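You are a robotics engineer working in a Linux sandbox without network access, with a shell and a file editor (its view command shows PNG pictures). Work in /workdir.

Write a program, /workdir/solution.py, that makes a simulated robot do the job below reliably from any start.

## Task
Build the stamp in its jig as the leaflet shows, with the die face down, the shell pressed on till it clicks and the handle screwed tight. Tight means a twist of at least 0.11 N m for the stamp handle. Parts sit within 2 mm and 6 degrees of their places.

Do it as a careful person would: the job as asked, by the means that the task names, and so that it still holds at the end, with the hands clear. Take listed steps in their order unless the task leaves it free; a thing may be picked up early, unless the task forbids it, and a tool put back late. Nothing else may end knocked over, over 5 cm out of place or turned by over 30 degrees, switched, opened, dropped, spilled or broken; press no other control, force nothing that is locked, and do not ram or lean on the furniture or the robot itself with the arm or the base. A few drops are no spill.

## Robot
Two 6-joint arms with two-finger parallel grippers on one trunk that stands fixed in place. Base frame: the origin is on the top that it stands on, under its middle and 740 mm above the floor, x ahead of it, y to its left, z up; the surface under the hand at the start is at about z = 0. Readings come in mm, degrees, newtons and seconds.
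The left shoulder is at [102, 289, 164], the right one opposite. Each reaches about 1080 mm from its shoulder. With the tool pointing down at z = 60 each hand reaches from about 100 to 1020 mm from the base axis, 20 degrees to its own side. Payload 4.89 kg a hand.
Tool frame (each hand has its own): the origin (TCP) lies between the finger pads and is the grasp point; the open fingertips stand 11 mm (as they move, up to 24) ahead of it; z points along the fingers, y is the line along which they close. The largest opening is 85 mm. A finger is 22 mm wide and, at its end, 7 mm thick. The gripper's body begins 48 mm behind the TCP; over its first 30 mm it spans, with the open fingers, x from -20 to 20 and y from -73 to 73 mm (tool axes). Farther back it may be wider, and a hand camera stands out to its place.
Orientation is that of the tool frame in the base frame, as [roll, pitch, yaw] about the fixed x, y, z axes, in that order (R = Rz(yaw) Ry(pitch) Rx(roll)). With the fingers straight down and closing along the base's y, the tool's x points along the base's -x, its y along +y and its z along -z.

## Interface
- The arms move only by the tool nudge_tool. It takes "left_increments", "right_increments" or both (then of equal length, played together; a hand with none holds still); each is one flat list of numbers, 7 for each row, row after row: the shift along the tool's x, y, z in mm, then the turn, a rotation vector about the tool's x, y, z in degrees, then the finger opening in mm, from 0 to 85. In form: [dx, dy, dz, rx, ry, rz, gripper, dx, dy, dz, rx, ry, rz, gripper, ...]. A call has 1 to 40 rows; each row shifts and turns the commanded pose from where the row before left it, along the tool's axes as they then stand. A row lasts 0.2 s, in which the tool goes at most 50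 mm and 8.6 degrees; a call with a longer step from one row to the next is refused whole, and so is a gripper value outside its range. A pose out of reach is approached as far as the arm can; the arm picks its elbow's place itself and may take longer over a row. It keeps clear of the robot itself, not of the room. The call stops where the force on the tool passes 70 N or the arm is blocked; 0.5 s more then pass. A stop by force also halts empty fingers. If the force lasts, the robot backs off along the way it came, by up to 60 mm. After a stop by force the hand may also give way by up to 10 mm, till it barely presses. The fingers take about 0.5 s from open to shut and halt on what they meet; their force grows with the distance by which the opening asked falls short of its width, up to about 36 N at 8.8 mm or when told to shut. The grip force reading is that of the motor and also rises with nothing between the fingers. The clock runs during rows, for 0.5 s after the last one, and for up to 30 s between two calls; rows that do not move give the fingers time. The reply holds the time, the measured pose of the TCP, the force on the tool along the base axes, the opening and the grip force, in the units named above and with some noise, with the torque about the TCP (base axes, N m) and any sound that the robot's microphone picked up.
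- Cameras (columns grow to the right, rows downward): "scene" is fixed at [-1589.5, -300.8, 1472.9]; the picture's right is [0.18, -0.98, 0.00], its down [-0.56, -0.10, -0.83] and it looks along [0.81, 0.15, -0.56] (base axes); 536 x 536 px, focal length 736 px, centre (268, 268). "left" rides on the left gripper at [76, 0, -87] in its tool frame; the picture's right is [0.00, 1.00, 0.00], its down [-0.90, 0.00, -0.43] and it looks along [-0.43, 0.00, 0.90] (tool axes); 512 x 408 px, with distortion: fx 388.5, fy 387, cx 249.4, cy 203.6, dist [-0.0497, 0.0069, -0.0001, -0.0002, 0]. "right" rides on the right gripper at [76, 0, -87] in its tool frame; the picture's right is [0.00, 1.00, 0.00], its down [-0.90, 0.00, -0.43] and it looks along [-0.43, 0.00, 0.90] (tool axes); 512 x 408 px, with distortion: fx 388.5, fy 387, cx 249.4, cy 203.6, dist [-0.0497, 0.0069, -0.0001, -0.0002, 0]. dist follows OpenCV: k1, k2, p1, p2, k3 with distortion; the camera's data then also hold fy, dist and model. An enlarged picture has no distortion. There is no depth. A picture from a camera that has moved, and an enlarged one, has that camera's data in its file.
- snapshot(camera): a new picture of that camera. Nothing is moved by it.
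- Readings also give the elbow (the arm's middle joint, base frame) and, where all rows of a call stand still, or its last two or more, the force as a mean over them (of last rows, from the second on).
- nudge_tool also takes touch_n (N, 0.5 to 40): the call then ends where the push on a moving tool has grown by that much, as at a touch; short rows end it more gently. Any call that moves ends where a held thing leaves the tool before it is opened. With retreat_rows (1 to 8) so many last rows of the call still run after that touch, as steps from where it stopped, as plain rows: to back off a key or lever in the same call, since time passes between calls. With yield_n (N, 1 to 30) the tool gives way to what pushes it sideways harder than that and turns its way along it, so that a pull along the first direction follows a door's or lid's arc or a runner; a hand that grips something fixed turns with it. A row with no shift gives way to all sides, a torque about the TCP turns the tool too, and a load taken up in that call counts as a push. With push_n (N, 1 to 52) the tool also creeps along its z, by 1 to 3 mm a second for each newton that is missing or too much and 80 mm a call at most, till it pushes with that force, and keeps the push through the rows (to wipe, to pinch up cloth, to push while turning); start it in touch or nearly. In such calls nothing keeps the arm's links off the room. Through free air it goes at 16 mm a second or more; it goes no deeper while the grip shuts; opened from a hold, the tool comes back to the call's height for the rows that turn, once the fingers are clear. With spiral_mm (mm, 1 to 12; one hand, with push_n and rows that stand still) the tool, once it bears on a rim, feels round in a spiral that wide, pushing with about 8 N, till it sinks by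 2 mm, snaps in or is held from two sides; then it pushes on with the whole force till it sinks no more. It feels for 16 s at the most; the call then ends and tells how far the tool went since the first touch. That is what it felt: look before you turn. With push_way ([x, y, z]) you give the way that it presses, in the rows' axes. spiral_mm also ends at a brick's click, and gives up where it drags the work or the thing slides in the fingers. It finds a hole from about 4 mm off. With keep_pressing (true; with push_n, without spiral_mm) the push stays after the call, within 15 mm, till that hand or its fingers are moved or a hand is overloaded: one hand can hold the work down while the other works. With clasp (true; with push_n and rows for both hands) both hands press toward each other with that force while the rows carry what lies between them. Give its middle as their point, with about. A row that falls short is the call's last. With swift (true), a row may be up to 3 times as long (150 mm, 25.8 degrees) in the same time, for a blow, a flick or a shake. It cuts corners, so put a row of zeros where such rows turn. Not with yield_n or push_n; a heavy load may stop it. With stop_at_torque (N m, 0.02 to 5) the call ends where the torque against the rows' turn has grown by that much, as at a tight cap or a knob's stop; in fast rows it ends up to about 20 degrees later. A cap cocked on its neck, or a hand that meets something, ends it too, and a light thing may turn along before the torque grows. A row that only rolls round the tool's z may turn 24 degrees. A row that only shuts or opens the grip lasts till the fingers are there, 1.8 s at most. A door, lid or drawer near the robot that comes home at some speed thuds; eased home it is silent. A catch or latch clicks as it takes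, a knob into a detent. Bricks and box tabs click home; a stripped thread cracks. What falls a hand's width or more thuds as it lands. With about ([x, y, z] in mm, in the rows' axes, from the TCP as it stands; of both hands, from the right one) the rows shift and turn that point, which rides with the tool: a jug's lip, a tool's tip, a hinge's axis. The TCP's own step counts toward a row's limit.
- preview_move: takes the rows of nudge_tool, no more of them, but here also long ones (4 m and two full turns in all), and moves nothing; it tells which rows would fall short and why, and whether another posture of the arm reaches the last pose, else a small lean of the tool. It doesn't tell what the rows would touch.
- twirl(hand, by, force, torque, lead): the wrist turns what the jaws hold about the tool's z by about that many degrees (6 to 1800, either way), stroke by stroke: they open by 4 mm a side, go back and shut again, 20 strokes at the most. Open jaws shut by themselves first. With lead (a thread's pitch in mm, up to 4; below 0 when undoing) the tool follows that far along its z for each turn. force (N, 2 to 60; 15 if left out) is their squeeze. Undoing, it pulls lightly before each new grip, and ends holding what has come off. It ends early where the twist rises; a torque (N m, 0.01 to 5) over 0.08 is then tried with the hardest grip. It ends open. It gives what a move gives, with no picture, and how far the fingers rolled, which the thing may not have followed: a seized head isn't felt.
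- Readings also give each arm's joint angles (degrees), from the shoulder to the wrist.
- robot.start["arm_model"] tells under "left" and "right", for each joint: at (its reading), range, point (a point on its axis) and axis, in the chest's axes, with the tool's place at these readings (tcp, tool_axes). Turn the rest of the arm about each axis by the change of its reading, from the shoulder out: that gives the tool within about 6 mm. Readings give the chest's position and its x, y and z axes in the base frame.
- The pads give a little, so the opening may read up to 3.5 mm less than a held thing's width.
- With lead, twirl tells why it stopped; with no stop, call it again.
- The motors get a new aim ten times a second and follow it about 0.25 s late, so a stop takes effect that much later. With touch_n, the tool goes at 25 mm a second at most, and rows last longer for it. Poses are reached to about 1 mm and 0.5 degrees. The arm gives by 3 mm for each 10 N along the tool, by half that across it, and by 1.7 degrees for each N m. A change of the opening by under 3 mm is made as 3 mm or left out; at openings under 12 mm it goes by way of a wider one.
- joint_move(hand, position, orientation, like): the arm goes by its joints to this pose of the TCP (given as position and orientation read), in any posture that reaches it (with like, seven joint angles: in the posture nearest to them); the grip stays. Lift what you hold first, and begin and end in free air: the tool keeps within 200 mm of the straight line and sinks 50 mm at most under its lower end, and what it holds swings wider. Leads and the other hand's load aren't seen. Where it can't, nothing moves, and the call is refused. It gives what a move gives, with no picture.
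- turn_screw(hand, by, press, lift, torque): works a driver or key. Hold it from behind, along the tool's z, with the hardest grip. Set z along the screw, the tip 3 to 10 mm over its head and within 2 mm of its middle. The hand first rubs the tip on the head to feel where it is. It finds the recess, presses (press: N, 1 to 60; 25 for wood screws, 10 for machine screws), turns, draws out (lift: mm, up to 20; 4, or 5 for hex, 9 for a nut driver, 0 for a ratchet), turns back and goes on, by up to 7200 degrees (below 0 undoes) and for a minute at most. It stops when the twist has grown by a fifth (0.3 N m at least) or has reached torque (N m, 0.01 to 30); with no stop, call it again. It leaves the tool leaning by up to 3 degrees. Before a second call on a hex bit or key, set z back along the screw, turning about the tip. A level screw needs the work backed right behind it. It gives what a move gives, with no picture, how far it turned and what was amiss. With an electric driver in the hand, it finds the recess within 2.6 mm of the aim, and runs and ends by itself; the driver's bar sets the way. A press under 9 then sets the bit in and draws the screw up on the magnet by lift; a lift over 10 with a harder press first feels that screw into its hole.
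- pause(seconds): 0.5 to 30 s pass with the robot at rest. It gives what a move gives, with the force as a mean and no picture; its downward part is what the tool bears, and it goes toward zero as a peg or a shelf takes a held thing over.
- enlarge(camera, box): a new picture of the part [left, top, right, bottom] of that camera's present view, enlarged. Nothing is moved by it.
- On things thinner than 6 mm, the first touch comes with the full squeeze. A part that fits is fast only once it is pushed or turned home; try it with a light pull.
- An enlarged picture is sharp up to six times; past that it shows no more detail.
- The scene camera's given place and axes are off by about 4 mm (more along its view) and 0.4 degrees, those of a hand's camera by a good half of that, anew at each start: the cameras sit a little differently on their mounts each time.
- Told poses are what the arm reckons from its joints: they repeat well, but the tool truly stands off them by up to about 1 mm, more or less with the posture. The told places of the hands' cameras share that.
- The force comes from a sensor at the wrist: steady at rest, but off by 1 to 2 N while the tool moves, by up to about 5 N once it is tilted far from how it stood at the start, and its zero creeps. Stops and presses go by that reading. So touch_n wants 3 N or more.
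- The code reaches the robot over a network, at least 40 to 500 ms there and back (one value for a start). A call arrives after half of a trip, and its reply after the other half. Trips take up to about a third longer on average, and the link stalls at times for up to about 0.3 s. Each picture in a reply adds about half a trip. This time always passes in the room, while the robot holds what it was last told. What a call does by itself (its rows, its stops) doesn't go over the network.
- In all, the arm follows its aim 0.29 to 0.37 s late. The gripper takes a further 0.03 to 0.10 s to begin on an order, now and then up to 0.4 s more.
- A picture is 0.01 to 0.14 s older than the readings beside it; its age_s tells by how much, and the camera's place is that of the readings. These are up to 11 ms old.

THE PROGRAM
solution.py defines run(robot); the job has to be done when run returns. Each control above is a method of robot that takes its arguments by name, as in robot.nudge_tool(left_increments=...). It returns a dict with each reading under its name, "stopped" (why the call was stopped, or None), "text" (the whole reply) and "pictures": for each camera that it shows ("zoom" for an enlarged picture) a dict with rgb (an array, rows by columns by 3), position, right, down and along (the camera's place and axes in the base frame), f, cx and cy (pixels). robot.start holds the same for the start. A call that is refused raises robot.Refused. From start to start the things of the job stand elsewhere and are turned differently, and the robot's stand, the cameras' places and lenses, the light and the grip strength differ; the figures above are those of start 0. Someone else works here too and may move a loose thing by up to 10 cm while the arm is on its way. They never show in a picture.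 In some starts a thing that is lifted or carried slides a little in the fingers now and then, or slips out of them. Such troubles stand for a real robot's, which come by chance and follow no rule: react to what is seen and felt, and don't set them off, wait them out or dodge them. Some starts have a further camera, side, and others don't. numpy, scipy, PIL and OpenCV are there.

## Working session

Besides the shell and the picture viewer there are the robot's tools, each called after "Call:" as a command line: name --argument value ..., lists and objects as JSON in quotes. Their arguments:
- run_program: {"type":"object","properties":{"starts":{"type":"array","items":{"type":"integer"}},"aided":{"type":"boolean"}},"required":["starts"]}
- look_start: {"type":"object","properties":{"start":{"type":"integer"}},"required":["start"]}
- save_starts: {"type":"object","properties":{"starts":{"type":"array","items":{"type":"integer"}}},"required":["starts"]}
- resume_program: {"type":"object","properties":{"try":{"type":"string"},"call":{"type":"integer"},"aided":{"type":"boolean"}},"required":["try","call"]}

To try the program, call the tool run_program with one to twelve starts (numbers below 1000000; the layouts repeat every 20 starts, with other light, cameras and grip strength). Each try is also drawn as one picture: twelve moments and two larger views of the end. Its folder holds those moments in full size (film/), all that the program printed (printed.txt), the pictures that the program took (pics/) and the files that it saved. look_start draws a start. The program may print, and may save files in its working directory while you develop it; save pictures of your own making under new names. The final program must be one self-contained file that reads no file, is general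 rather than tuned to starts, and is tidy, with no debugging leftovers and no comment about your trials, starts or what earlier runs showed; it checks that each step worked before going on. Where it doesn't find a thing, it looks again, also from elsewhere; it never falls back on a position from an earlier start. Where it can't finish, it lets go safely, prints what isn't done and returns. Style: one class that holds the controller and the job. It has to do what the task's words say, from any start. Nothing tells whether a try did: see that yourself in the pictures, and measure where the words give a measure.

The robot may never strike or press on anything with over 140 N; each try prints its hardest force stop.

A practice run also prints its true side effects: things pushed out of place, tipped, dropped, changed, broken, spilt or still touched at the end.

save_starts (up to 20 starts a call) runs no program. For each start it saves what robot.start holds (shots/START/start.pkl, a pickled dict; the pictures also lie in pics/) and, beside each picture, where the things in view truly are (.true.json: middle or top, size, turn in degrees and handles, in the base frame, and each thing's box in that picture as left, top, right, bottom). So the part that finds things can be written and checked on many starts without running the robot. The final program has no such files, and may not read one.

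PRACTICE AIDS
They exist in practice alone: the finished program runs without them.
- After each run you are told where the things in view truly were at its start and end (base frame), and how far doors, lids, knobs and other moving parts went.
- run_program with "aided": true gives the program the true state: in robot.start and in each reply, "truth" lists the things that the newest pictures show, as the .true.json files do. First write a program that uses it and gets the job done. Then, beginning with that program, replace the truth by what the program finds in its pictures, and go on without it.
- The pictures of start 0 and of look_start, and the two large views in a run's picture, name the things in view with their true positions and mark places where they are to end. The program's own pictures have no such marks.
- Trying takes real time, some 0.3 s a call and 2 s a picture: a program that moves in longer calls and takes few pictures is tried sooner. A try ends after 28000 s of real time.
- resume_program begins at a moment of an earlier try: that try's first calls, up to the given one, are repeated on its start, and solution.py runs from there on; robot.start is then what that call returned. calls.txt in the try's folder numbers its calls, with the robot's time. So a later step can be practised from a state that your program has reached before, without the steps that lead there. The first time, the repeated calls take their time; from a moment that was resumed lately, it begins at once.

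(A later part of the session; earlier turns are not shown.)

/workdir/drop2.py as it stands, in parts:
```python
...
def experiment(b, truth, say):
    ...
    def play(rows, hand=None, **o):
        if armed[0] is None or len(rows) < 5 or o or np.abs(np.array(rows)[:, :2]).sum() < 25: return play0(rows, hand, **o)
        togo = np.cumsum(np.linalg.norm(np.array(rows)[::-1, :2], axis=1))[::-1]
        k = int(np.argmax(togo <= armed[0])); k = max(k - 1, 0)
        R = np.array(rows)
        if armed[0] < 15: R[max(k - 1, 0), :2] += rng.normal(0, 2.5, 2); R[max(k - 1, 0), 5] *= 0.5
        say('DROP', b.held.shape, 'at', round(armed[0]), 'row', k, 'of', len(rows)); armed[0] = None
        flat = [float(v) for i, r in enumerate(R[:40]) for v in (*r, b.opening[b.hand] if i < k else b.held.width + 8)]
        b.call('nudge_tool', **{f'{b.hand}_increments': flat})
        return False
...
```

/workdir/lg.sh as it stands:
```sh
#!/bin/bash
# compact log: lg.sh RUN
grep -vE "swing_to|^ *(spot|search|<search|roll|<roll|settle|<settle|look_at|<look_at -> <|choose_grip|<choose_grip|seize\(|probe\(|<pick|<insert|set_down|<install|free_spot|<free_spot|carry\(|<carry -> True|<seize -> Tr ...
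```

Call:
run_program --starts '[0,1,3,7,10,11,13,14,15,16,18,19]' --aided true

```text
start 0: the program crashed; ended at 424 s after 248 calls; force stops 0; side effects: none; picture: runs/026_start0/film.png
truly, at the start (base frame, mm): stamp frame middle [397.0, 38.0, 8.0], turned -32.0 degrees; stamp die middle [400.0, 161.0, 5.0], turned -108.0 degrees; ink felt middle [212.0, 164.0, 5.0], turned -149.0 degrees; stamp shell middle [213.0, -141.0, 14.0], turned -159.0 degrees; stamp handle middle [164.0, 83.0, 14.0], turned 84.0 degrees; leaflet middle [571.0, 75.0, 133.0], turned -87.0 degrees; pack of photo paper middle [612.0, 607.0, 39.0], turned -93.0 degrees; pack of photo paper middle [610.0, 610.0, 13.0], turned -86.0 degrees
truly, at the end (base frame, mm): stamp frame middle [290.0, 49.0, 20.0], turned -90.0 degrees; stamp die middle [401.0, 164.0, 5.0], turned -108.0 degrees; ink felt middle [212.0, 164.0, 5.0], turned -149.0 degrees; stamp shell middle [213.0, -141.0, 14.0], turned -159.0 degrees; stamp handle middle [164.0, 83.0, 14.0], turned 84.0 degrees; leaflet middle [571.0, 75.0, 133.0], turned -87.0 degrees
Traceback (most recent call last):
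  File "solution.py", line 1002, in run
    try: b.build()
         ~~~~~~~^^
  File "solution.py", line 890, in build
    self.install(self.todo[0])
    ~~~~~~~~~~~~^^^^^^^^^^^^^^
  File "solution.py", line 953, in g
    try: r = f(self, *a, **k)
             ~^^^^^^^^^^^^^^^
  File "solution.py", line 868, in install
    thing = self.find(name, near)
  File "solution.py", line 445, in find
    thing = self.locate(name, near)
  File "solution.py", line 953, in g
    try: r = f(self, *a, **k)
             ~^^^^^^^^^^^^^^^
  File "solution.py", line 554, in locate
    if self.reaches(stop) and self.move(stop):
                              ~~~~~~~~~^^^^^^
  File "solution.py", line 228, in move
    going = self.play(self.route(stops, hand, step, 7.5) + [[0] * 6] * 2, hand)
  File "solution.py", line 921, in play
    say('DROP', b.held.shape, 'at', round(armed[0]), 'row', k, 'of', len(rows)); armed[0] = None
                ^^^^^^^^^^^^
AttributeError: 'NoneType' object has no attribute 'shape'

start 1: the program ran to its end; ended at 1217 s after 658 calls; force stops 0; side effects: none; picture: runs/026_start1/film.png
truly, at the start (base frame, mm): stamp frame middle [431.0, 134.0, 8.0], turned -94.0 degrees; stamp die middle [114.0, 65.0, 5.0], turned -149.0 degrees; ink felt middle [346.0, 136.0, 5.0], turned -87.0 degrees; stamp shell middle [273.0, -138.0, 14.0], turned -166.0 degrees; stamp handle middle [463.0, 25.0, 14.0], turned -35.0 degrees; pack of photo paper middle [662.0, 557.0, 39.0], turned -93.0 degrees; pack of photo paper middle [660.0, 560.0, 13.0], turned -86.0 degrees; leaflet middle [630.0, 107.0, 133.0], turned -88.0 degrees
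truly, at the end (base frame, mm): stamp frame middle [341.0, 1.0, 20.0], turned 90.0 degrees; stamp die middle [341.0, 1.0, 17.0], turned -90.0 degrees; ink felt middle [341.0, 1.0, 27.0], turned 90.0 degrees; stamp shell middle [341.0, 1.0, 33.0], turned 90.0 degrees; stamp handle middle [341.0, 1.0, 66.0], turned 12.0 degrees; leaflet middle [630.0, 107.0, 133.0], turned -88.0 degrees
The stamp is built.

start 3: the program ran to its end; ended at 1306 s after 721 calls; force stops 0; side effects: none; picture: runs/026_start3/film.png
truly, at the start (base frame, mm): stamp frame middle [211.0, -190.0, 8.0], turned 18.0 degrees; stamp die middle [274.0, 231.0, 5.0], turned 75.0 degrees; ink felt middle [354.0, -150.0, 5.0], turned -32.0 degrees; stamp shell middle [45.0, -110.0, 14.0], turned -151.0 degrees; stamp handle middle [72.0, -261.0, 14.0], turned -84.0 degrees; leaflet middle [544.0, -32.0, 133.0], turned -88.0 degrees; box of label rolls middle [600.0, -600.0, 31.0], turned -97.0 degrees
truly, at the end (base frame, mm): stamp frame middle [240.0, -50.0, 20.0], turned 89.0 degrees; stamp shell middle [240.0, -50.0, 33.0], turned 89.0 degrees; stamp handle middle [240.0, -50.0, 66.0], turned -75.0 degrees; leaflet middle [544.0, -32.0, 133.0], turned -88.0 degrees
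The stamp is built.

start 7: the program ran to its end; ended at 1488 s after 814 calls; force stops 0; side effects: none; picture: runs/026_start7/film.png
truly, at the start (base frame, mm): stamp frame middle [293.0, -92.0, 8.0], turned -22.0 degrees; stamp die middle [313.0, 197.0, 5.0], turned -15.0 degrees; ink felt middle [437.0, 344.0, 5.0], turned 114.0 degrees; stamp shell middle [404.0, 208.0, 14.0], turned -130.0 degrees; stamp handle middle [362.0, -110.0, 14.0], turned 170.0 degrees; pack of photo paper middle [662.0, 657.0, 39.0], turned -93.0 degrees; leaflet middle [633.0, 218.0, 133.0], turned -80.0 degrees; pack of photo paper middle [660.0, 660.0, 13.0], turned -86.0 degrees
truly, at the end (base frame, mm): stamp frame middle [341.0, 100.0, 20.0], turned 90.0 degrees; stamp die middle [341.0, 100.0, 17.0], turned 90.0 degrees; ink felt middle [341.0, 99.0, 27.0], turned 90.0 degrees; stamp shell middle [198.0, 132.0, 13.0], turned -1.0 degrees; stamp handle middle [362.0, -110.0, 14.0], turned 170.0 degrees
Not done: shell, handle (the shell would not go into its place).

start 10: the program ran to its end; ended at 1472 s after 750 calls; force stops 0; side effects: none; picture: runs/026_start10/film.png
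truly, at the start (base frame, mm): stamp frame middle [312.0, -225.0, 8.0], turned -56.0 degrees; stamp die middle [472.0, 160.0, 5.0], turned 12.0 degrees; ink felt middle [220.0, 219.0, 5.0], turned 6.0 degrees; stamp shell middle [221.0, -193.0, 14.0], turned 121.0 degrees; stamp handle middle [395.0, -274.0, 14.0], turned -30.0 degrees; box of label rolls middle [700.0, -650.0, 31.0], turned -97.0 degrees; leaflet middle [605.0, -134.0, 133.0], turned -85.0 degrees
truly, at the end (base frame, mm): stamp frame middle [340.0, -101.0, 20.0], turned 90.0 degrees; stamp die middle [340.0, -101.0, 17.0], turned 90.0 degrees; ink felt middle [340.0, -100.0, 27.0], turned 90.0 degrees; stamp shell middle [201.0, 151.0, 13.0], turned 0.0 degrees; stamp handle middle [395.0, -274.0, 14.0], turned -30.0 degrees
Not done: shell, handle (the shell would not go into its place).

start 11: the program ran to its end; ended at 1407 s after 755 calls; force stops 0; side effects: none; picture: runs/026_start11/film.png
truly, at the start (base frame, mm): stamp die middle [414.0, 315.0, 5.0], turned -33.0 degrees; leaflet middle [503.0, -134.0, 133.0], turned -91.0 degrees; pack of photo paper middle [562.0, 557.0, 39.0], turned -93.0 degrees; pack of photo paper middle [560.0, 560.0, 13.0], turned -86.0 degrees
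truly, at the end (base frame, mm): stamp frame middle [240.0, 1.0, 20.0], turned 90.0 degrees; stamp die middle [241.0, 1.0, 17.0], turned -90.0 degrees; ink felt middle [241.0, 1.0, 27.0], turned 90.0 degrees; stamp shell middle [141.0, -129.0, 13.0], turned 179.0 degrees; stamp handle middle [227.0, -146.0, 14.0], turned -124.0 degrees; leaflet middle [503.0, -134.0, 133.0], turned -91.0 degrees
Not done: shell, handle (the shell would not go into its place).

start 13: the program ran to its end; ended at 1232 s after 662 calls; force stops 0; side effects: none; picture: runs/026_start13/film.png
truly, at the start (base frame, mm): stamp frame middle [169.0, 67.0, 8.0], turned 95.0 degrees; stamp die middle [160.0, -40.0, 5.0], turned 32.0 degrees; ink felt middle [344.0, -204.0, 5.0], turned -38.0 degrees; stamp shell middle [207.0, -145.0, 14.0], turned -37.0 degrees; stamp handle middle [436.0, -88.0, 14.0], turned -124.0 degrees; leaflet middle [610.0, -91.0, 133.0], turned -91.0 degrees; box of label rolls middle [650.0, -600.0, 31.0], turned -97.0 degrees
truly, at the end (base frame, mm): stamp frame middle [290.0, -50.0, 20.0], turned -91.0 degrees; stamp shell middle [290.0, -50.0, 33.0], turned 89.0 degrees; stamp handle middle [290.0, -50.0, 66.0], turned 24.0 degrees; leaflet middle [610.0, -91.0, 133.0], turned -91.0 degrees
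The stamp is built.

start 14: the program ran to its end; ended at 1419 s after 750 calls; force stops 0; side effects: none; picture: runs/026_start14/film.png
truly, at the start (base frame, mm): stamp frame middle [470.0, 98.0, 8.0], turned 113.0 degrees; stamp die middle [238.0, 66.0, 5.0], turned 71.0 degrees; ink felt middle [243.0, 304.0, 5.0], turned -9.0 degrees; stamp shell middle [471.0, -72.0, 14.0], turned -43.0 degrees; stamp handle middle [307.0, -117.0, 14.0], turned -164.0 degrees; leaflet middle [641.0, -117.0, 133.0], turned -85.0 degrees; pack of photo paper middle [662.0, 557.0, 39.0], turned -93.0 degrees; pack of photo paper middle [660.0, 560.0, 13.0], turned -86.0 degrees
truly, at the end (base frame, mm): stamp frame middle [340.0, 0.0, 20.0], turned 89.0 degrees; stamp shell middle [340.0, 0.0, 33.0], turned -91.0 degrees; stamp handle middle [340.0, 0.0, 66.0], turned -157.0 degrees; leaflet middle [641.0, -117.0, 133.0], turned -85.0 degrees
The stamp is built.

start 15: the program ran to its end; ended at 1169 s after 648 calls; force stops 0; side effects: none; picture: runs/026_start15/film.png
truly, at the start (base frame, mm): stamp frame middle [354.0, 30.0, 8.0], turned -160.0 degrees; stamp die middle [179.0, 76.0, 5.0], turned -39.0 degrees; ink felt middle [304.0, -190.0, 5.0], turned 17.0 degrees; stamp shell middle [238.0, -261.0, 14.0], turned 78.0 degrees; stamp handle middle [111.0, -52.0, 14.0], turned 150.0 degrees; leaflet middle [514.0, -130.0, 133.0], turned -92.0 degrees; box of label rolls middle [600.0, -650.0, 31.0], turned -97.0 degrees
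truly, at the end (base frame, mm): stamp frame middle [240.0, -100.0, 20.0], turned -90.0 degrees; stamp shell middle [240.0, -100.0, 33.0], turned 90.0 degrees; stamp handle middle [240.0, -100.0, 66.0], turned -38.0 degrees; leaflet middle [514.0, -130.0, 133.0], turned -92.0 degrees
The stamp is built.

start 16: the program ran to its end; ended at 1382 s after 771 calls; force stops 0; side effects: none; picture: runs/026_start16/film.png
truly, at the start (base frame, mm): stamp frame middle [138.0, 52.0, 8.0], turned -71.0 degrees; stamp die middle [436.0, 160.0, 5.0], turned 90.0 degrees; ink felt middle [271.0, 107.0, 5.0], turned -32.0 degrees; stamp shell middle [383.0, -89.0, 14.0], turned -67.0 degrees; stamp handle middle [216.0, -166.0, 14.0], turned 96.0 degrees; leaflet middle [557.0, -138.0, 133.0], turned -98.0 degrees; pack of photo paper middle [612.0, 507.0, 39.0], turned -93.0 degrees; box of label rolls middle [650.0, -600.0, 31.0], turned -97.0 degrees
truly, at the end (base frame, mm): stamp frame middle [290.0, -50.0, 20.0], turned -90.0 degrees; stamp die middle [291.0, -50.0, 17.0], turned 89.0 degrees; ink felt middle [290.0, -50.0, 27.0], turned 90.0 degrees; stamp shell middle [199.0, 149.0, 13.0], turned -180.0 degrees; stamp handle middle [216.0, -166.0, 14.0], turned 96.0 degrees; leaflet middle [557.0, -138.0, 133.0], turned -98.0 degrees
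Not done: shell, handle (the shell would not go into its place).

start 18: the program ran to its end; ended at 1403 s after 770 calls; force stops 0; side effects: none; picture: runs/026_start18/film.png
truly, at the start (base frame, mm): stamp frame middle [266.0, 71.0, 8.0], turned -22.0 degrees; stamp die middle [363.0, 229.0, 5.0], turned 127.0 degrees; ink felt middle [395.0, -126.0, 5.0], turned -38.0 degrees; stamp shell middle [419.0, -268.0, 14.0], turned -33.0 degrees; stamp handle middle [239.0, -133.0, 14.0], turned 11.0 degrees; leaflet middle [586.0, -3.0, 133.0], turned -87.0 degrees; box of label rolls middle [700.0, -550.0, 31.0], turned -97.0 degrees
truly, at the end (base frame, mm): stamp frame middle [340.0, 0.0, 20.0], turned 89.0 degrees; stamp die middle [340.0, 0.0, 17.0], turned 90.0 degrees; ink felt middle [340.0, 0.0, 27.0], turned -90.0 degrees; stamp shell middle [340.0, 0.0, 33.0], turned 89.0 degrees; stamp handle middle [340.0, 0.0, 66.0], turned 120.0 degrees; leaflet middle [586.0, -3.0, 133.0], turned -87.0 degrees
The stamp is built.

start 19: the program ran to its end; ended at 1298 s after 704 calls; force stops 0; side effects: none; picture: runs/026_start19/film.png
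truly, at the start (base frame, mm): stamp frame middle [199.0, -54.0, 8.0], turned 31.0 degrees; stamp die middle [294.0, 357.0, 5.0], turned -14.0 degrees; ink felt middle [473.0, 7.0, 5.0], turned 136.0 degrees; stamp shell middle [418.0, 151.0, 14.0], turned 13.0 degrees; stamp handle middle [334.0, -204.0, 14.0], turned 36.0 degrees; leaflet middle [648.0, -105.0, 133.0], turned -84.0 degrees; pack of photo paper middle [662.0, 557.0, 39.0], turned -93.0 degrees; pack of photo paper middle [660.0, 560.0, 13.0], turned -86.0 degrees
truly, at the end (base frame, mm): stamp frame middle [340.0, 0.0, 20.0], turned 89.0 degrees; stamp die middle [340.0, 0.0, 17.0], turned -91.0 degrees; ink felt middle [340.0, 0.0, 27.0], turned -91.0 degrees; stamp shell middle [340.0, 0.0, 33.0], turned 89.0 degrees; stamp handle middle [340.0, 0.0, 66.0], turned 126.0 degrees; leaflet middle [648.0, -105.0, 133.0], turned -84.0 degrees
The stamp is built.
```

```bash
cd /workdir && sed -i 's/if armed\[0\] is None or len(rows)/if armed[0] is None or not b.held or len(rows)/' drop2.py; for s in 7 16; do echo == $s; ./lg.sh runs/026_start$s 140 | sed -n '/install(shell/,$p' | grep -vE "^pick|^pose|<carry|^locate|<seated|<set_down" | head -24; done;  sed -n '/^install(shell/,$p' runs/026_start7/log.txt | grep -m2 -B12 -A14 " tip_over(" | grep -v swing | sed -e 's/^ *//' -e 's/shape=//g' -e 's/place=//g' -e 's/nudge_tool //' -e 's/the commanded pose[^[]*//' | cut -c1-190 | head -26
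```

```text
== 7
install(shell) #414
DROP shell at 35 row 4 of 8
<locate -> <shell [344.9,125.3,23.6] score=0.56 yaw=-117 tilt=24> true [347,130,36] y-117.0 t24 
<put_right -> None true [199,90,14] y-90.0 t0 
DROP shell at 4 row 5 of 8
<locate -> <shell [243.9,99.1,24.5] score=0.64 yaw=-91.5 tilt=149> true [237,99,13] y-91.0 t149 
tip_over(<shell [200.5,77,24.6] yaw=-180 tilt=149>) #497
<tip_over -> <shell [200.1,91,18.3] yaw=-0.02 tilt=64>  
<put_right -> None true [200,135,13] y-179.0 t149 
<locate -> <shell [200.3,128.1,24.6] score=0.67 yaw=0.92 tilt=150> true [200,135,13] y-179.0 t149 
tip_over(<shell [199.6,76.1,24.8] yaw=0.13 tilt=151>) #535
<tip_over -> <shell [199.4,88.1,18.8] yaw=178.9 tilt=66>  
<put_right -> None true [199,147,13] y180.0 t149 
<locate -> <shell [199.5,154.2,24.3] score=0.67 yaw=179.7 tilt=149> true [199,147,13] y180.0 t149 
tip_over(<shell [200.5,76,24.2] yaw=0.05 tilt=149>) #573
<tip_over -> <shell [200.3,89.2,17.7] yaw=-179.2 tilt=63>  
<put_right -> None true [200,131,13] y-1.0 t149 
<locate -> <shell [199.8,123.7,24.6] score=0.68 yaw=-1.37 tilt=150> true [200,131,13] y-1.0 t149 
tip_over(<shell [199.6,76.3,24.7] yaw=-0.14 tilt=150>) #611
<tip_over -> <shell [199,87.7,19] yaw=179.4 tilt=65>  
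<put_right -> None true [198,147,13] y1.0 t149 
<locate -> <shell [198.5,153.9,24.3] score=0.68 yaw=-179.3 tilt=149> true [198,147,13] y1.0 t149 
tip_over(<shell [201.2,76.6,24.4] yaw=-0.03 tilt=149>) #649
<tip_over -> <shell [200.5,89.3,18.7] yaw=179.1 tilt=64>  
== 16
install(shell) #339
DROP shell at 42 row 2 of 7
<locate -> <shell [409.6,-60.3,24.7] score=0.64 yaw=145.1 tilt=151> true [413,-55,13] y-35.0 t149 
tip_over(<shell [199.8,75.9,29.9] yaw=179.7 tilt=151>) #381
<tip_over -> <shell [199.5,88.9,19.6] yaw=0.13 tilt=66>  
<put_right -> None true [198,134,13] y3.0 t149 
<locate -> <shell [198.2,126.9,24.7] score=0.7 yaw=3 tilt=150> true [198,134,13] y3.0 t149 
tip_over(<shell [199.6,76,24.8] yaw=-0.07 tilt=150>) #419
<tip_over -> <shell [199.1,88.3,18.8] yaw=179.3 tilt=65>  
<put_right -> None true [200,147,13] y-2.0 t149 
<locate -> <shell [200.5,154.5,24.4] score=0.67 yaw=177.9 tilt=149> true [200,147,13] y-2.0 t149 
tip_over(<shell [200.2,76,24.4] yaw=0.27 tilt=149>) #457
<tip_over -> <shell [200.5,88.9,17.6] yaw=-179.8 tilt=64>  
<put_right -> None true [200,133,13] y-172.0 t149 
<locate -> <shell [201.2,126.3,24.8] score=0.71 yaw=8.4 tilt=150> true [200,133,13] y-172.0 t149 
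tip_over(<shell [200,76.2,24.7] yaw=0.06 tilt=150>) #495
<tip_over -> <shell [199.6,88.6,19.1] yaw=179.4 tilt=65>  
<put_right -> None true [200,131,13] y-179.0 t149 
<locate -> <shell [200,124.8,24.7] score=0.69 yaw=0.56 tilt=150> true [200,131,13] y-179.0 t149 
tip_over(<shell [200.2,75.3,27.3] yaw=0.8 tilt=150>) #533
<tip_over -> <shell [199.7,87.4,18.8] yaw=179.7 tilt=65>  
<put_right -> None true [200,148,13] y180.0 t149 
<locate -> <shell [200.2,155.5,24.4] score=0.68 yaw=179.6 tilt=149> true [200,148,13] y180.0 t149 
tip_over(<shell [200.3,75.6,24.5] yaw=0.27 tilt=149>) #571
<choose_grip -> <[239.7,99.2,16.3] yaw=-1.39 width=60.1 opening=76.1 proper=False cost=-24.1> @[340.6,99.6,110.7,0.2,-0.4] w=85.2  
seize(<shell [243.9,99.1,24.5] score=0.64 yaw=-91.5 tilt=149>,<[239.7,99.2,16.3] yaw=-1.39 width=60.1 opening=76.1 proper=False cost=-24.1>,[239.7,99.2,35,-1.39,0]) t=853.4 #489
<seize -> True @[240.2,99.3,34.6,-1.4,0.1] w=59.7  
<pick -> True @[240.2,99.3,34.6,-1.4,0.1] w=59.7  
put_right(shell) t=859.3 #492
free_spot() t=859.3 #492
<free_spot -> [200,80,0,-90,0] @[240.2,99.3,34.6,-1.4,0.1] w=59.7  
carry([200,80,0,-90,0]) t=859.3 #493
<carry -> True @[200.3,80.1,48.8,-89.9,-0.1] w=59.7  
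set_down() t=864.7 #495
! #496 stopped in row 9 (right hand): the force on the tool changed by as much as was asked; [200.5, 80.7, 34.7] F [-0.2, 1.1, 0.5] w 59.7 
<set_down -> <shell [200.5,77,24.6] yaw=-180 tilt=149> @[200.5,80.7,34.7,-89.9,-0.1] w=78.9  
tip_over(<shell [200.5,77,24.6] yaw=-180 tilt=149>) t=869.0 #497
seize(<shell [200.5,77,24.6] yaw=-180 tilt=149>,<[200.5,81.3,16.5] yaw=-89.9 width=60.1 opening=76.1 proper=False cost=-23.4>,[200.5,88,34,-89.9,35]) t=873.1 #499
<seize -> True @[200.5,88.1,34.6,-90.1,35.1] w=59.7  
carry([200.5,81.3,24.5,-90,-50]) t=879.3 #502
<carry -> True @[200.2,82.1,44.3,-90,-50.2] w=59.7  
set_down() t=884.5 #504
! #505 stopped in row 10 (right hand): the force on the tool changed by as much as was asked; [200.1, 81.9, 30.2] F [0.0, 2.8, 0.5] w 59.7 
<set_down -> <shell [200.1,91,18.3] yaw=-0.02 tilt=64> @[200.1,81.9,30.2,-90,-50.2] w=78.9  
<tip_over -> <shell [200.1,91,18.3] yaw=-0.02 tilt=64> @[200.7,81.7,126.1,-44.9,0.4] w=85.2  
<put_right -> None @[200.7,81.7,126.1,-44.9,0.4] w=85.2 true [200,135,13] y-179.0 t149 
locate(shell,[200.1,81.9,30.2]) t=895.8 #509
pose <shell [200.3,128.1,24.6] score=0.67 yaw=0.92 tilt=150>
pose <shell [200.2,136.4,11] score=0.63 yaw=-179.1 tilt=31>
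<locate -> <shell [200.3,128.1,24.6] score=0.67 yaw=0.92 tilt=150> @[225.6,27.5,130.2,115.2,-0.1] w=85.2 true [200,135,13] y-179.0 t149 
```

```bash
cd /workdir; wc -l core.py; sed -n 1,330p core.py
```

```text
901 core.py
"""Builds the stamp in its jig: frame, die, felt, shell and handle.

Lengths are in mm and angles in degrees. A stop of the tool is (x, y, z, yaw, pitch); at yaw 0 and
pitch 0 the fingers point down, close along y, and the hand's camera is on the robot's side.
"""
from itertools import product
from types import SimpleNamespace

import cv2
import numpy as np
from scipy.ndimage import gaussian_filter1d, maximum_filter1d, median_filter
from scipy.spatial import ConvexHull
from scipy.spatial.transform import Rotation
from scipy.stats import qmc

X, Y, Z = np.eye(3)
SIDE = {"left": 1, "right": -1}
OTHER = {"left": "right", "right": "left"}
TRIES = 12
HUB = 110         # height of the tool between jobs
COLLAR = 28       # top of the frame's collar in the jig
STUD = 46         # top of the shell's stud in the jig
PITCH = 1.25      # of the handle's thread
TWIST = 0.17      # N m
SLANT = 35        # pitch of the tool before it tips a thing over,
TIPPED = -50      # and after

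# In the jig, the heights of each part's underside and top, and the opening to feel for that top;
# the grips in order of preference, as (turn from the long side, width, height of the fingertips).
PARTS = {
    "frame": SimpleNamespace(seat=12, top=COLLAR, feel=46, grips=((90, 54.2, 9.3), (0, 38, 2.5))),
    "die": SimpleNamespace(seat=12, top=22, feel=16, grips=((90, 48, 4.3), (0, 28, 4.3))),
    "felt": SimpleNamespace(seat=22, top=31, feel=24, grips=((90, 48, 3.5), (0, 28, 3.5))),
    "shell": SimpleNamespace(seat=20.2, top=37.5, feel=30, grips=((90, 60, 5), (0, 40, 5))),
    "handle": SimpleNamespace(seat=38, top=94, feel=4, grips=((0, 30, 35), (90, 30, 35))),
}
STANDS = np.array([(0, 0, 0), (60, 420, 0), (60, -420, 0)])    # the robot's mast and its arms' feet
SHAPES = {"handle": ("lying handle", "handle")}

# Views of the table as (x, y towards the other arm, z, pitch).
SURVEY = ((302, 0, 359, -25), (302, 190, 359, -25), (302, -190, 359, -25), (300, -120, 330, -5),
          (300, 120, 330, -5), (340, 300, 330, -10), (210, 0, 350, -30), (210, -130, 340, -35),
          (220, 150, 340, -35), (380, -300, 330, -10), (380, 60, 350, -25), (400, 330, 340, -35))


class StampBuilder:
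    def __init__(self, robot):
        self.robot = robot
        self.state = robot.start
        self.hand = "right"
        self.opening = dict.fromkeys(SIDE, 85.0)
        self.swing = dict.fromkeys(SIDE)
        self.cameras = {hand: self.mounting(hand) for hand in SIDE}
        self.models = self.make_models()
        self.spread = qmc.Sobol(6, seed=0).random(4096) * 2 - 1
        self.dice = np.random.default_rng(0)
        self.todo = list(PARTS)
        self.things = {}
        self.jigs = {}
        self.slack = np.zeros(3)
        self.held = None
        self.left_at = None
        self.heard = ""

    # Geometry

    @staticmethod
    def turn(axis, degrees):
        return Rotation.from_euler(axis, degrees, degrees=True).as_matrix()

    @staticmethod
    def heading(axes):
        return np.degrees(np.arctan2(-axes[0, 1], axes[1, 1]))

    @staticmethod
    def fold(degrees, period=180):
        return (degrees + period / 2) % period - period / 2

    @staticmethod
    def tip(opening):
        """How far the fingertips stand ahead of the tool's origin."""
        return np.sqrt(57 ** 2 - (opening / 2 - 6) ** 2) - 33

    @staticmethod
    def thing(shape, place, axes):
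        return SimpleNamespace(shape=shape, place=np.array(place, float), axes=axes)

    @staticmethod
    def block(x, y, z):
        return np.array(list(product(x, y, z)), float)

    @staticmethod
    def mirrored(*pieces):
        return [np.array(piece) * (a, b, 1) for piece in pieces for a in (1, -1) for b in (1, -1)]

    def attitude(self, yaw, pitch=0):
        return self.turn("z", yaw) @ self.turn("y", 180 - pitch)

    def make_models(self):
        """Each thing on z = 0 with its long side along x: its convex solids, its colour, the least score
        of a sighting, lines drawn on it, more corners that take up room, and the colour in the middle
        of its top (1) or underside (-1) that tells the two apart."""
        def slab(length, width, *z):
            return self.block((-length / 2, length / 2), (-width / 2, width / 2), z)

        def ring(radius, z, count=20):
            angles = np.linspace(0, 2 * np.pi, count + 1)
            return np.c_[radius * np.cos(angles), radius * np.sin(angles), np.full(count + 1, z)]

        def model(solids, cue=None, least=1, lines=(), more=(), up=Z, badge=None):
            return SimpleNamespace(solids=solids, cue=cue, least=least, lines=lines, up=up, badge=badge,
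                                   corners=np.vstack([*solids, *more]))

        rings = [ring(*step) for step in ((11.8, 0), (12.1, 10), (9.2, 15), (9.3, 24), (14.5, 34.6),
                                          (15.5, 47), (14.1, 52.4), (12.2, 55))]
        handle = [np.r_[low, high] for low, high in zip(rings, rings[1:])]
        frame = self.mirrored(
            self.block((24.4, 29), (0, 19), (0, 7.3)), self.block((0, 29), (14.4, 19), (0, 7.3)),
            self.block((22.15, 25), (0, 15), (0, 3)), self.block((0, 25), (12.15, 15), (0, 3)),
            self.block((24.4, 27.1), (0, 17.1), (7, 15.5)), self.block((11.1, 27.1), (14.4, 17.1), (7, 15.5)))
        jig = self.mirrored(
            [(0, 41.7, 11.7), (57.7, 41.7, 11.7), (57.7, 0, 11.7)],
            [(31.3, 0, 18), (31.3, 26.5, 18), (36.4, 26.5, 18), (36.4, 0, 18)],
            [(29.4, 21.4, 18), (13.2, 21.4, 18), (13.2, 26.5, 18), (29.4, 26.5, 18)],
            ring(3.6, 12.3, 10) + (49.2, 33.1, 0))
        lying = self.turn("y", 85)
        return {
            "jig": model([], "light", 0.55, jig, [slab(116, 84, 0, 12)]),
            "walls": model([slab(73, 53, 12, 18)]),
            "frame": model(frame, "black", 0.7),
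            "die": model([slab(47.9, 27.9, 3.2, 9.7)], "grey", 0.82, more=[slab(44, 24, 0)], badge=("red", -1)),
            "felt": model([slab(47.9, 27.8, 0.4, 8.7)], "red", 0.86),
            "shell": model([np.r_[slab(60, 40, 0, 13.7), slab(57.8, 37.6, 17.5)]], "red", 0.72,
                           [ring(12.1, 19)], [ring(4, 26.7)], badge=("gold", 1)),
            "handle": model(handle, "red", 0.78),
            "lying handle": model([(s - 43 * Z) @ lying.T + 15 * Z for s in handle], "red", 0.76, up=lying @ Z),
        }

    def solids(self, thing):
        return [solid @ thing.axes.T + thing.place for solid in self.models[thing.shape].solids]

    def corners(self, thing):
        return self.models[thing.shape].corners @ thing.axes.T + thing.place

    def middle(self, thing):
        corners = self.models[thing.shape].corners
        return thing.axes @ (corners.min(0) + corners.max(0)) / 2 + thing.place

    def up(self, thing):
        return thing.axes @ self.models[thing.shape].up

    def ready(self, thing):
        """Whether a part stands upright on the table."""
        return self.up(thing)[2] > 0.99 and thing.place[2] < 4

    def stood(self, name, thing):
        """A part as it stands once it has settled upright on the table."""
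        return self.thing(name, self.middle(thing) * (1, 1, 0), self.turn("z", self.heading(thing.axes)))

    def skin(self, shape):
        """Points spread evenly over a model's surface, and their normals."""
        hulls = [ConvexHull(solid) for solid in self.models[shape].solids]
        corners = np.vstack([hull.points[hull.simplices] for hull in hulls])
        areas = np.linalg.norm(np.cross(corners[:, 1] - corners[:, 0], corners[:, 2] - corners[:, 0]), axis=1)
        share, a, b = self.spread[:, :3].T / 2 + 0.5
        index = np.searchsorted(np.cumsum(areas) / areas.sum(), share)
        points = np.einsum("cp,pck->pk", [1 - a ** 0.5, a ** 0.5 * (1 - b), a ** 0.5 * b], corners[index])
        normals = np.vstack([hull.equations[:, :3] for hull in hulls])[index]
        beyond = np.c_[points + 0.2 * normals, np.ones(len(points))]
        outer = np.all([(beyond @ hull.equations.T).max(1) > 0 for hull in hulls], 0)
        return points[outer], normals[outer]

    def gaps(self, points):
        """For each known thing, how far the points are outside its footprint."""
        sides = [ConvexHull(self.corners(thing)[:, :2]).equations for thing in self.things.values()]
        return np.array([(points[:, :2] @ side[:, :2].T + side[:, 2]).max(1) for side in sides])

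    def floor(self, points, margin):
        """The height of the tallest known thing within a margin of each point."""
        tops = [self.corners(thing)[:, 2].max() for thing in self.things.values()]
        return ((self.gaps(points) < margin).T * tops).max(1)

    # Arms

    def read(self, name, hand=None):
        return np.array(self.state[f"{hand or self.hand}_{name}"], float)

    def tool(self, hand=None):
        return self.read("position", hand), self.turn("xyz", self.read("orientation", hand))

    def here(self, hand=None):
        """The tool's present stop, its yaw counted as far as the wrist is wound."""
        (place, axes), joints = self.tool(hand), self.read("joint angles", hand)
        wound = SIDE[hand or self.hand] * (joints[-1] - joints[0])
        return np.r_[place, wound + self.fold(self.heading(axes) - wound, 360),
                     np.degrees(np.arctan2(-axes[2, 0], -axes[2, 2]))]

    def call(self, control, **arguments):
        self.state = getattr(self.robot, control)(**arguments)
        self.heard += str(self.state.get("heard") or "")
        return self.state

    def route(self, stops, hand, step, arc):
        (place, axes), last, rows = self.tool(hand), self.here(hand), []
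        for stop in np.array(stops, float):
            count = int(max(np.linalg.norm((stop - last)[:3]) / step, np.linalg.norm((stop - last)[3:]) / arc)) + 1
            for point in np.linspace(last, stop, count + 1)[1:]:
                aim = self.attitude(*point[3:])
                roll = Rotation.from_matrix(axes.T @ aim).as_rotvec(degrees=True)
                rows.append([*(point[:3] - place) @ axes, *roll])
                place, axes = point[:3], aim
            last = stop
        return rows

    def increments(self, rows, hand):
        return {f"{hand}_increments": [float(v) for row in rows for v in (*row, self.opening[hand])]}

    def play(self, rows, hand=None, **options):
        """Runs the rows; false if they were stopped."""
        for first in range(0, len(rows), 40):
            self.call("nudge_tool", **self.increments(rows[first:first + 40], hand or self.hand), **options)
            if self.state["stopped"]:
                return False
        return True

    def move(self, *stops, hand=None, step=45):
        """Goes along the stops; false if the tool did not get to the last."""
        going = self.play(self.route(stops, hand, step, 7.5) + [[0] * 6] * 2, hand)
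        return going and np.abs(self.here(hand) - stops[-1]).max() < 8

    def reaches(self, *stops):
        rows = self.route(stops, self.hand, 300, 60)
        return self.robot.preview_move(**self.increments(rows, self.hand))["text"].startswith("every row")

    def shift(self, way, step=20, **options):
        count = int(np.linalg.norm(way) / step) + 1
        return self.play([[*way @ self.tool()[1] / count, 0, 0, 0]] * count + [[0] * 6] * 2, **options)

    def to_height(self, z, step=20, **options):
        return self.shift((z - self.here()[2]) * Z, step, **options)

    def rise(self, z=HUB):
        for _ in range(2):
            if self.here()[2] < z - 2:
                self.to_height(z)

    def settle(self, stop):
        """Brings the tool closely to a stop; the arm answers small corrections only after a detour."""
        for _ in range(8):
            miss = np.array(stop) - self.here()
            if np.linalg.norm(miss[:2]) < 0.4 and abs(miss[3]) < 0.5:
                break
            aim = self.here() + miss * (0.6 if np.abs(miss).max() < 1 else 1)
            if not self.move(aim + (2, 2, 2, 1, 0), aim):
                return False
        return True

    def grip(self, opening):
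        self.opening[self.hand] = float(np.clip(opening, 0, 85))
        self.play([[0] * 6] * 4)

    def swing_to(self, hand, swing):
        """Folds an arm up over its shoulder, turned outwards by swing; None brings it back to work."""
        def folded(angle):
            x, y, _ = self.turn("z", angle) @ (220 - max(0, angle - 90), -127, 0) + (60, 420, 0)
            return x, SIDE[hand] * y, 670, SIDE[hand] * angle, 0

        start, gate = self.swing[hand], (400, SIDE[hand] * 420, 600, 0, 0)
        if start == swing:
            return
        stops = [folded(angle) for angle in np.linspace(start or 0, swing or 0, 6)]
        if start is None:
            stops = [(*self.here(hand)[:2], 400, 0, 0), gate] + stops
        if swing is None:
            stops += [gate, (320, 0, 350, 0, 0)]
        if not self.move(*stops, hand=hand):
            raise RuntimeError(f"the {hand} arm was stopped on its way")
        self.swing[hand] = swing

    def use(self, hand, swing=90):
        self.rise()
        self.swing_to(OTHER[hand], swing)
        self.swing_to(hand, None)
        self.hand = hand
        if hand not in self.jigs:
            self.calibrate()

    # Pictures

    def mounting(self, hand):
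        picture, (place, axes) = self.robot.start["pictures"][hand], self.tool(hand)
        return dict(picture, position=(np.array(picture["position"]) - place) @ axes,
                    axes=np.array([picture[key] for key in ("right", "down", "along")]) @ axes)

    def view(self, centre=None, half=50):
        """A picture from the working hand: whole, or enlarged to half this size round a point."""
        camera, (place, axes) = self.cameras[self.hand], self.tool()
        pose = dict(position=place + axes @ camera["position"], axes=camera["axes"] @ axes.T,
                    tool=(place, axes), opening=self.read("grip_width"))
        if centre is None:
            return dict(self.robot.snapshot(camera=self.hand)["pictures"][self.hand], **pose)
        middle = self.project(dict(camera, **pose), centre)
        size = half * camera["f"] / np.linalg.norm(centre - pose["position"])
        box = np.clip(np.r_[middle - size, middle + size], 0, camera["rgb"].shape[1::-1] * 2)
        return dict(self.robot.enlarge(camera=self.hand, box=box.astype(int).tolist())["pictures"]["zoom"], **pose)

    @staticmethod
    def project(view, points):
        local = (points - view["position"]) @ view["axes"].T
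        flat = local[..., :2] / np.maximum(local[..., 2:], 10)
        k1, k2 = view.get("dist", (0, 0))[:2]
        square = np.minimum((flat ** 2).sum(-1, keepdims=True), 2)
        flat = flat * (1 + k1 * square + k2 * square ** 2)
        return flat * (view["f"], view.get("fy", view["f"])) + (view["cx"], view["cy"])

    @staticmethod
    def sample(image, pixels):
        return cv2.remap(image, np.float32(pixels), None, cv2.INTER_LINEAR, borderMode=cv2.BORDER_REPLICATE)

    @staticmethod
    def cue(view, name):
        """An image in which things of one colour stand out by more than 1, whatever the light."""
        weights = {"red": (3.3, -1.65, -1.65), "black": (-1.1, -1.1, -1.1), "grey": (-7.5, -7.5, 11.25),
                   "blue": (-12.5, -12.5, 25), "gold": (0, 1.2, -1.2), "light": (4, 4, 4)}[name]
        return np.log(np.float32(view["rgb"]) + 10) @ np.float32(weights)

    def cover(self, view, solids):
        mask = np.zeros(view["rgb"].shape[:2], np.float32)
        for solid in solids:
            cv2.fillConvexPoly(mask, cv2.convexHull(np.int32(self.project(view, solid) * 16)), 1, shift=4)
```

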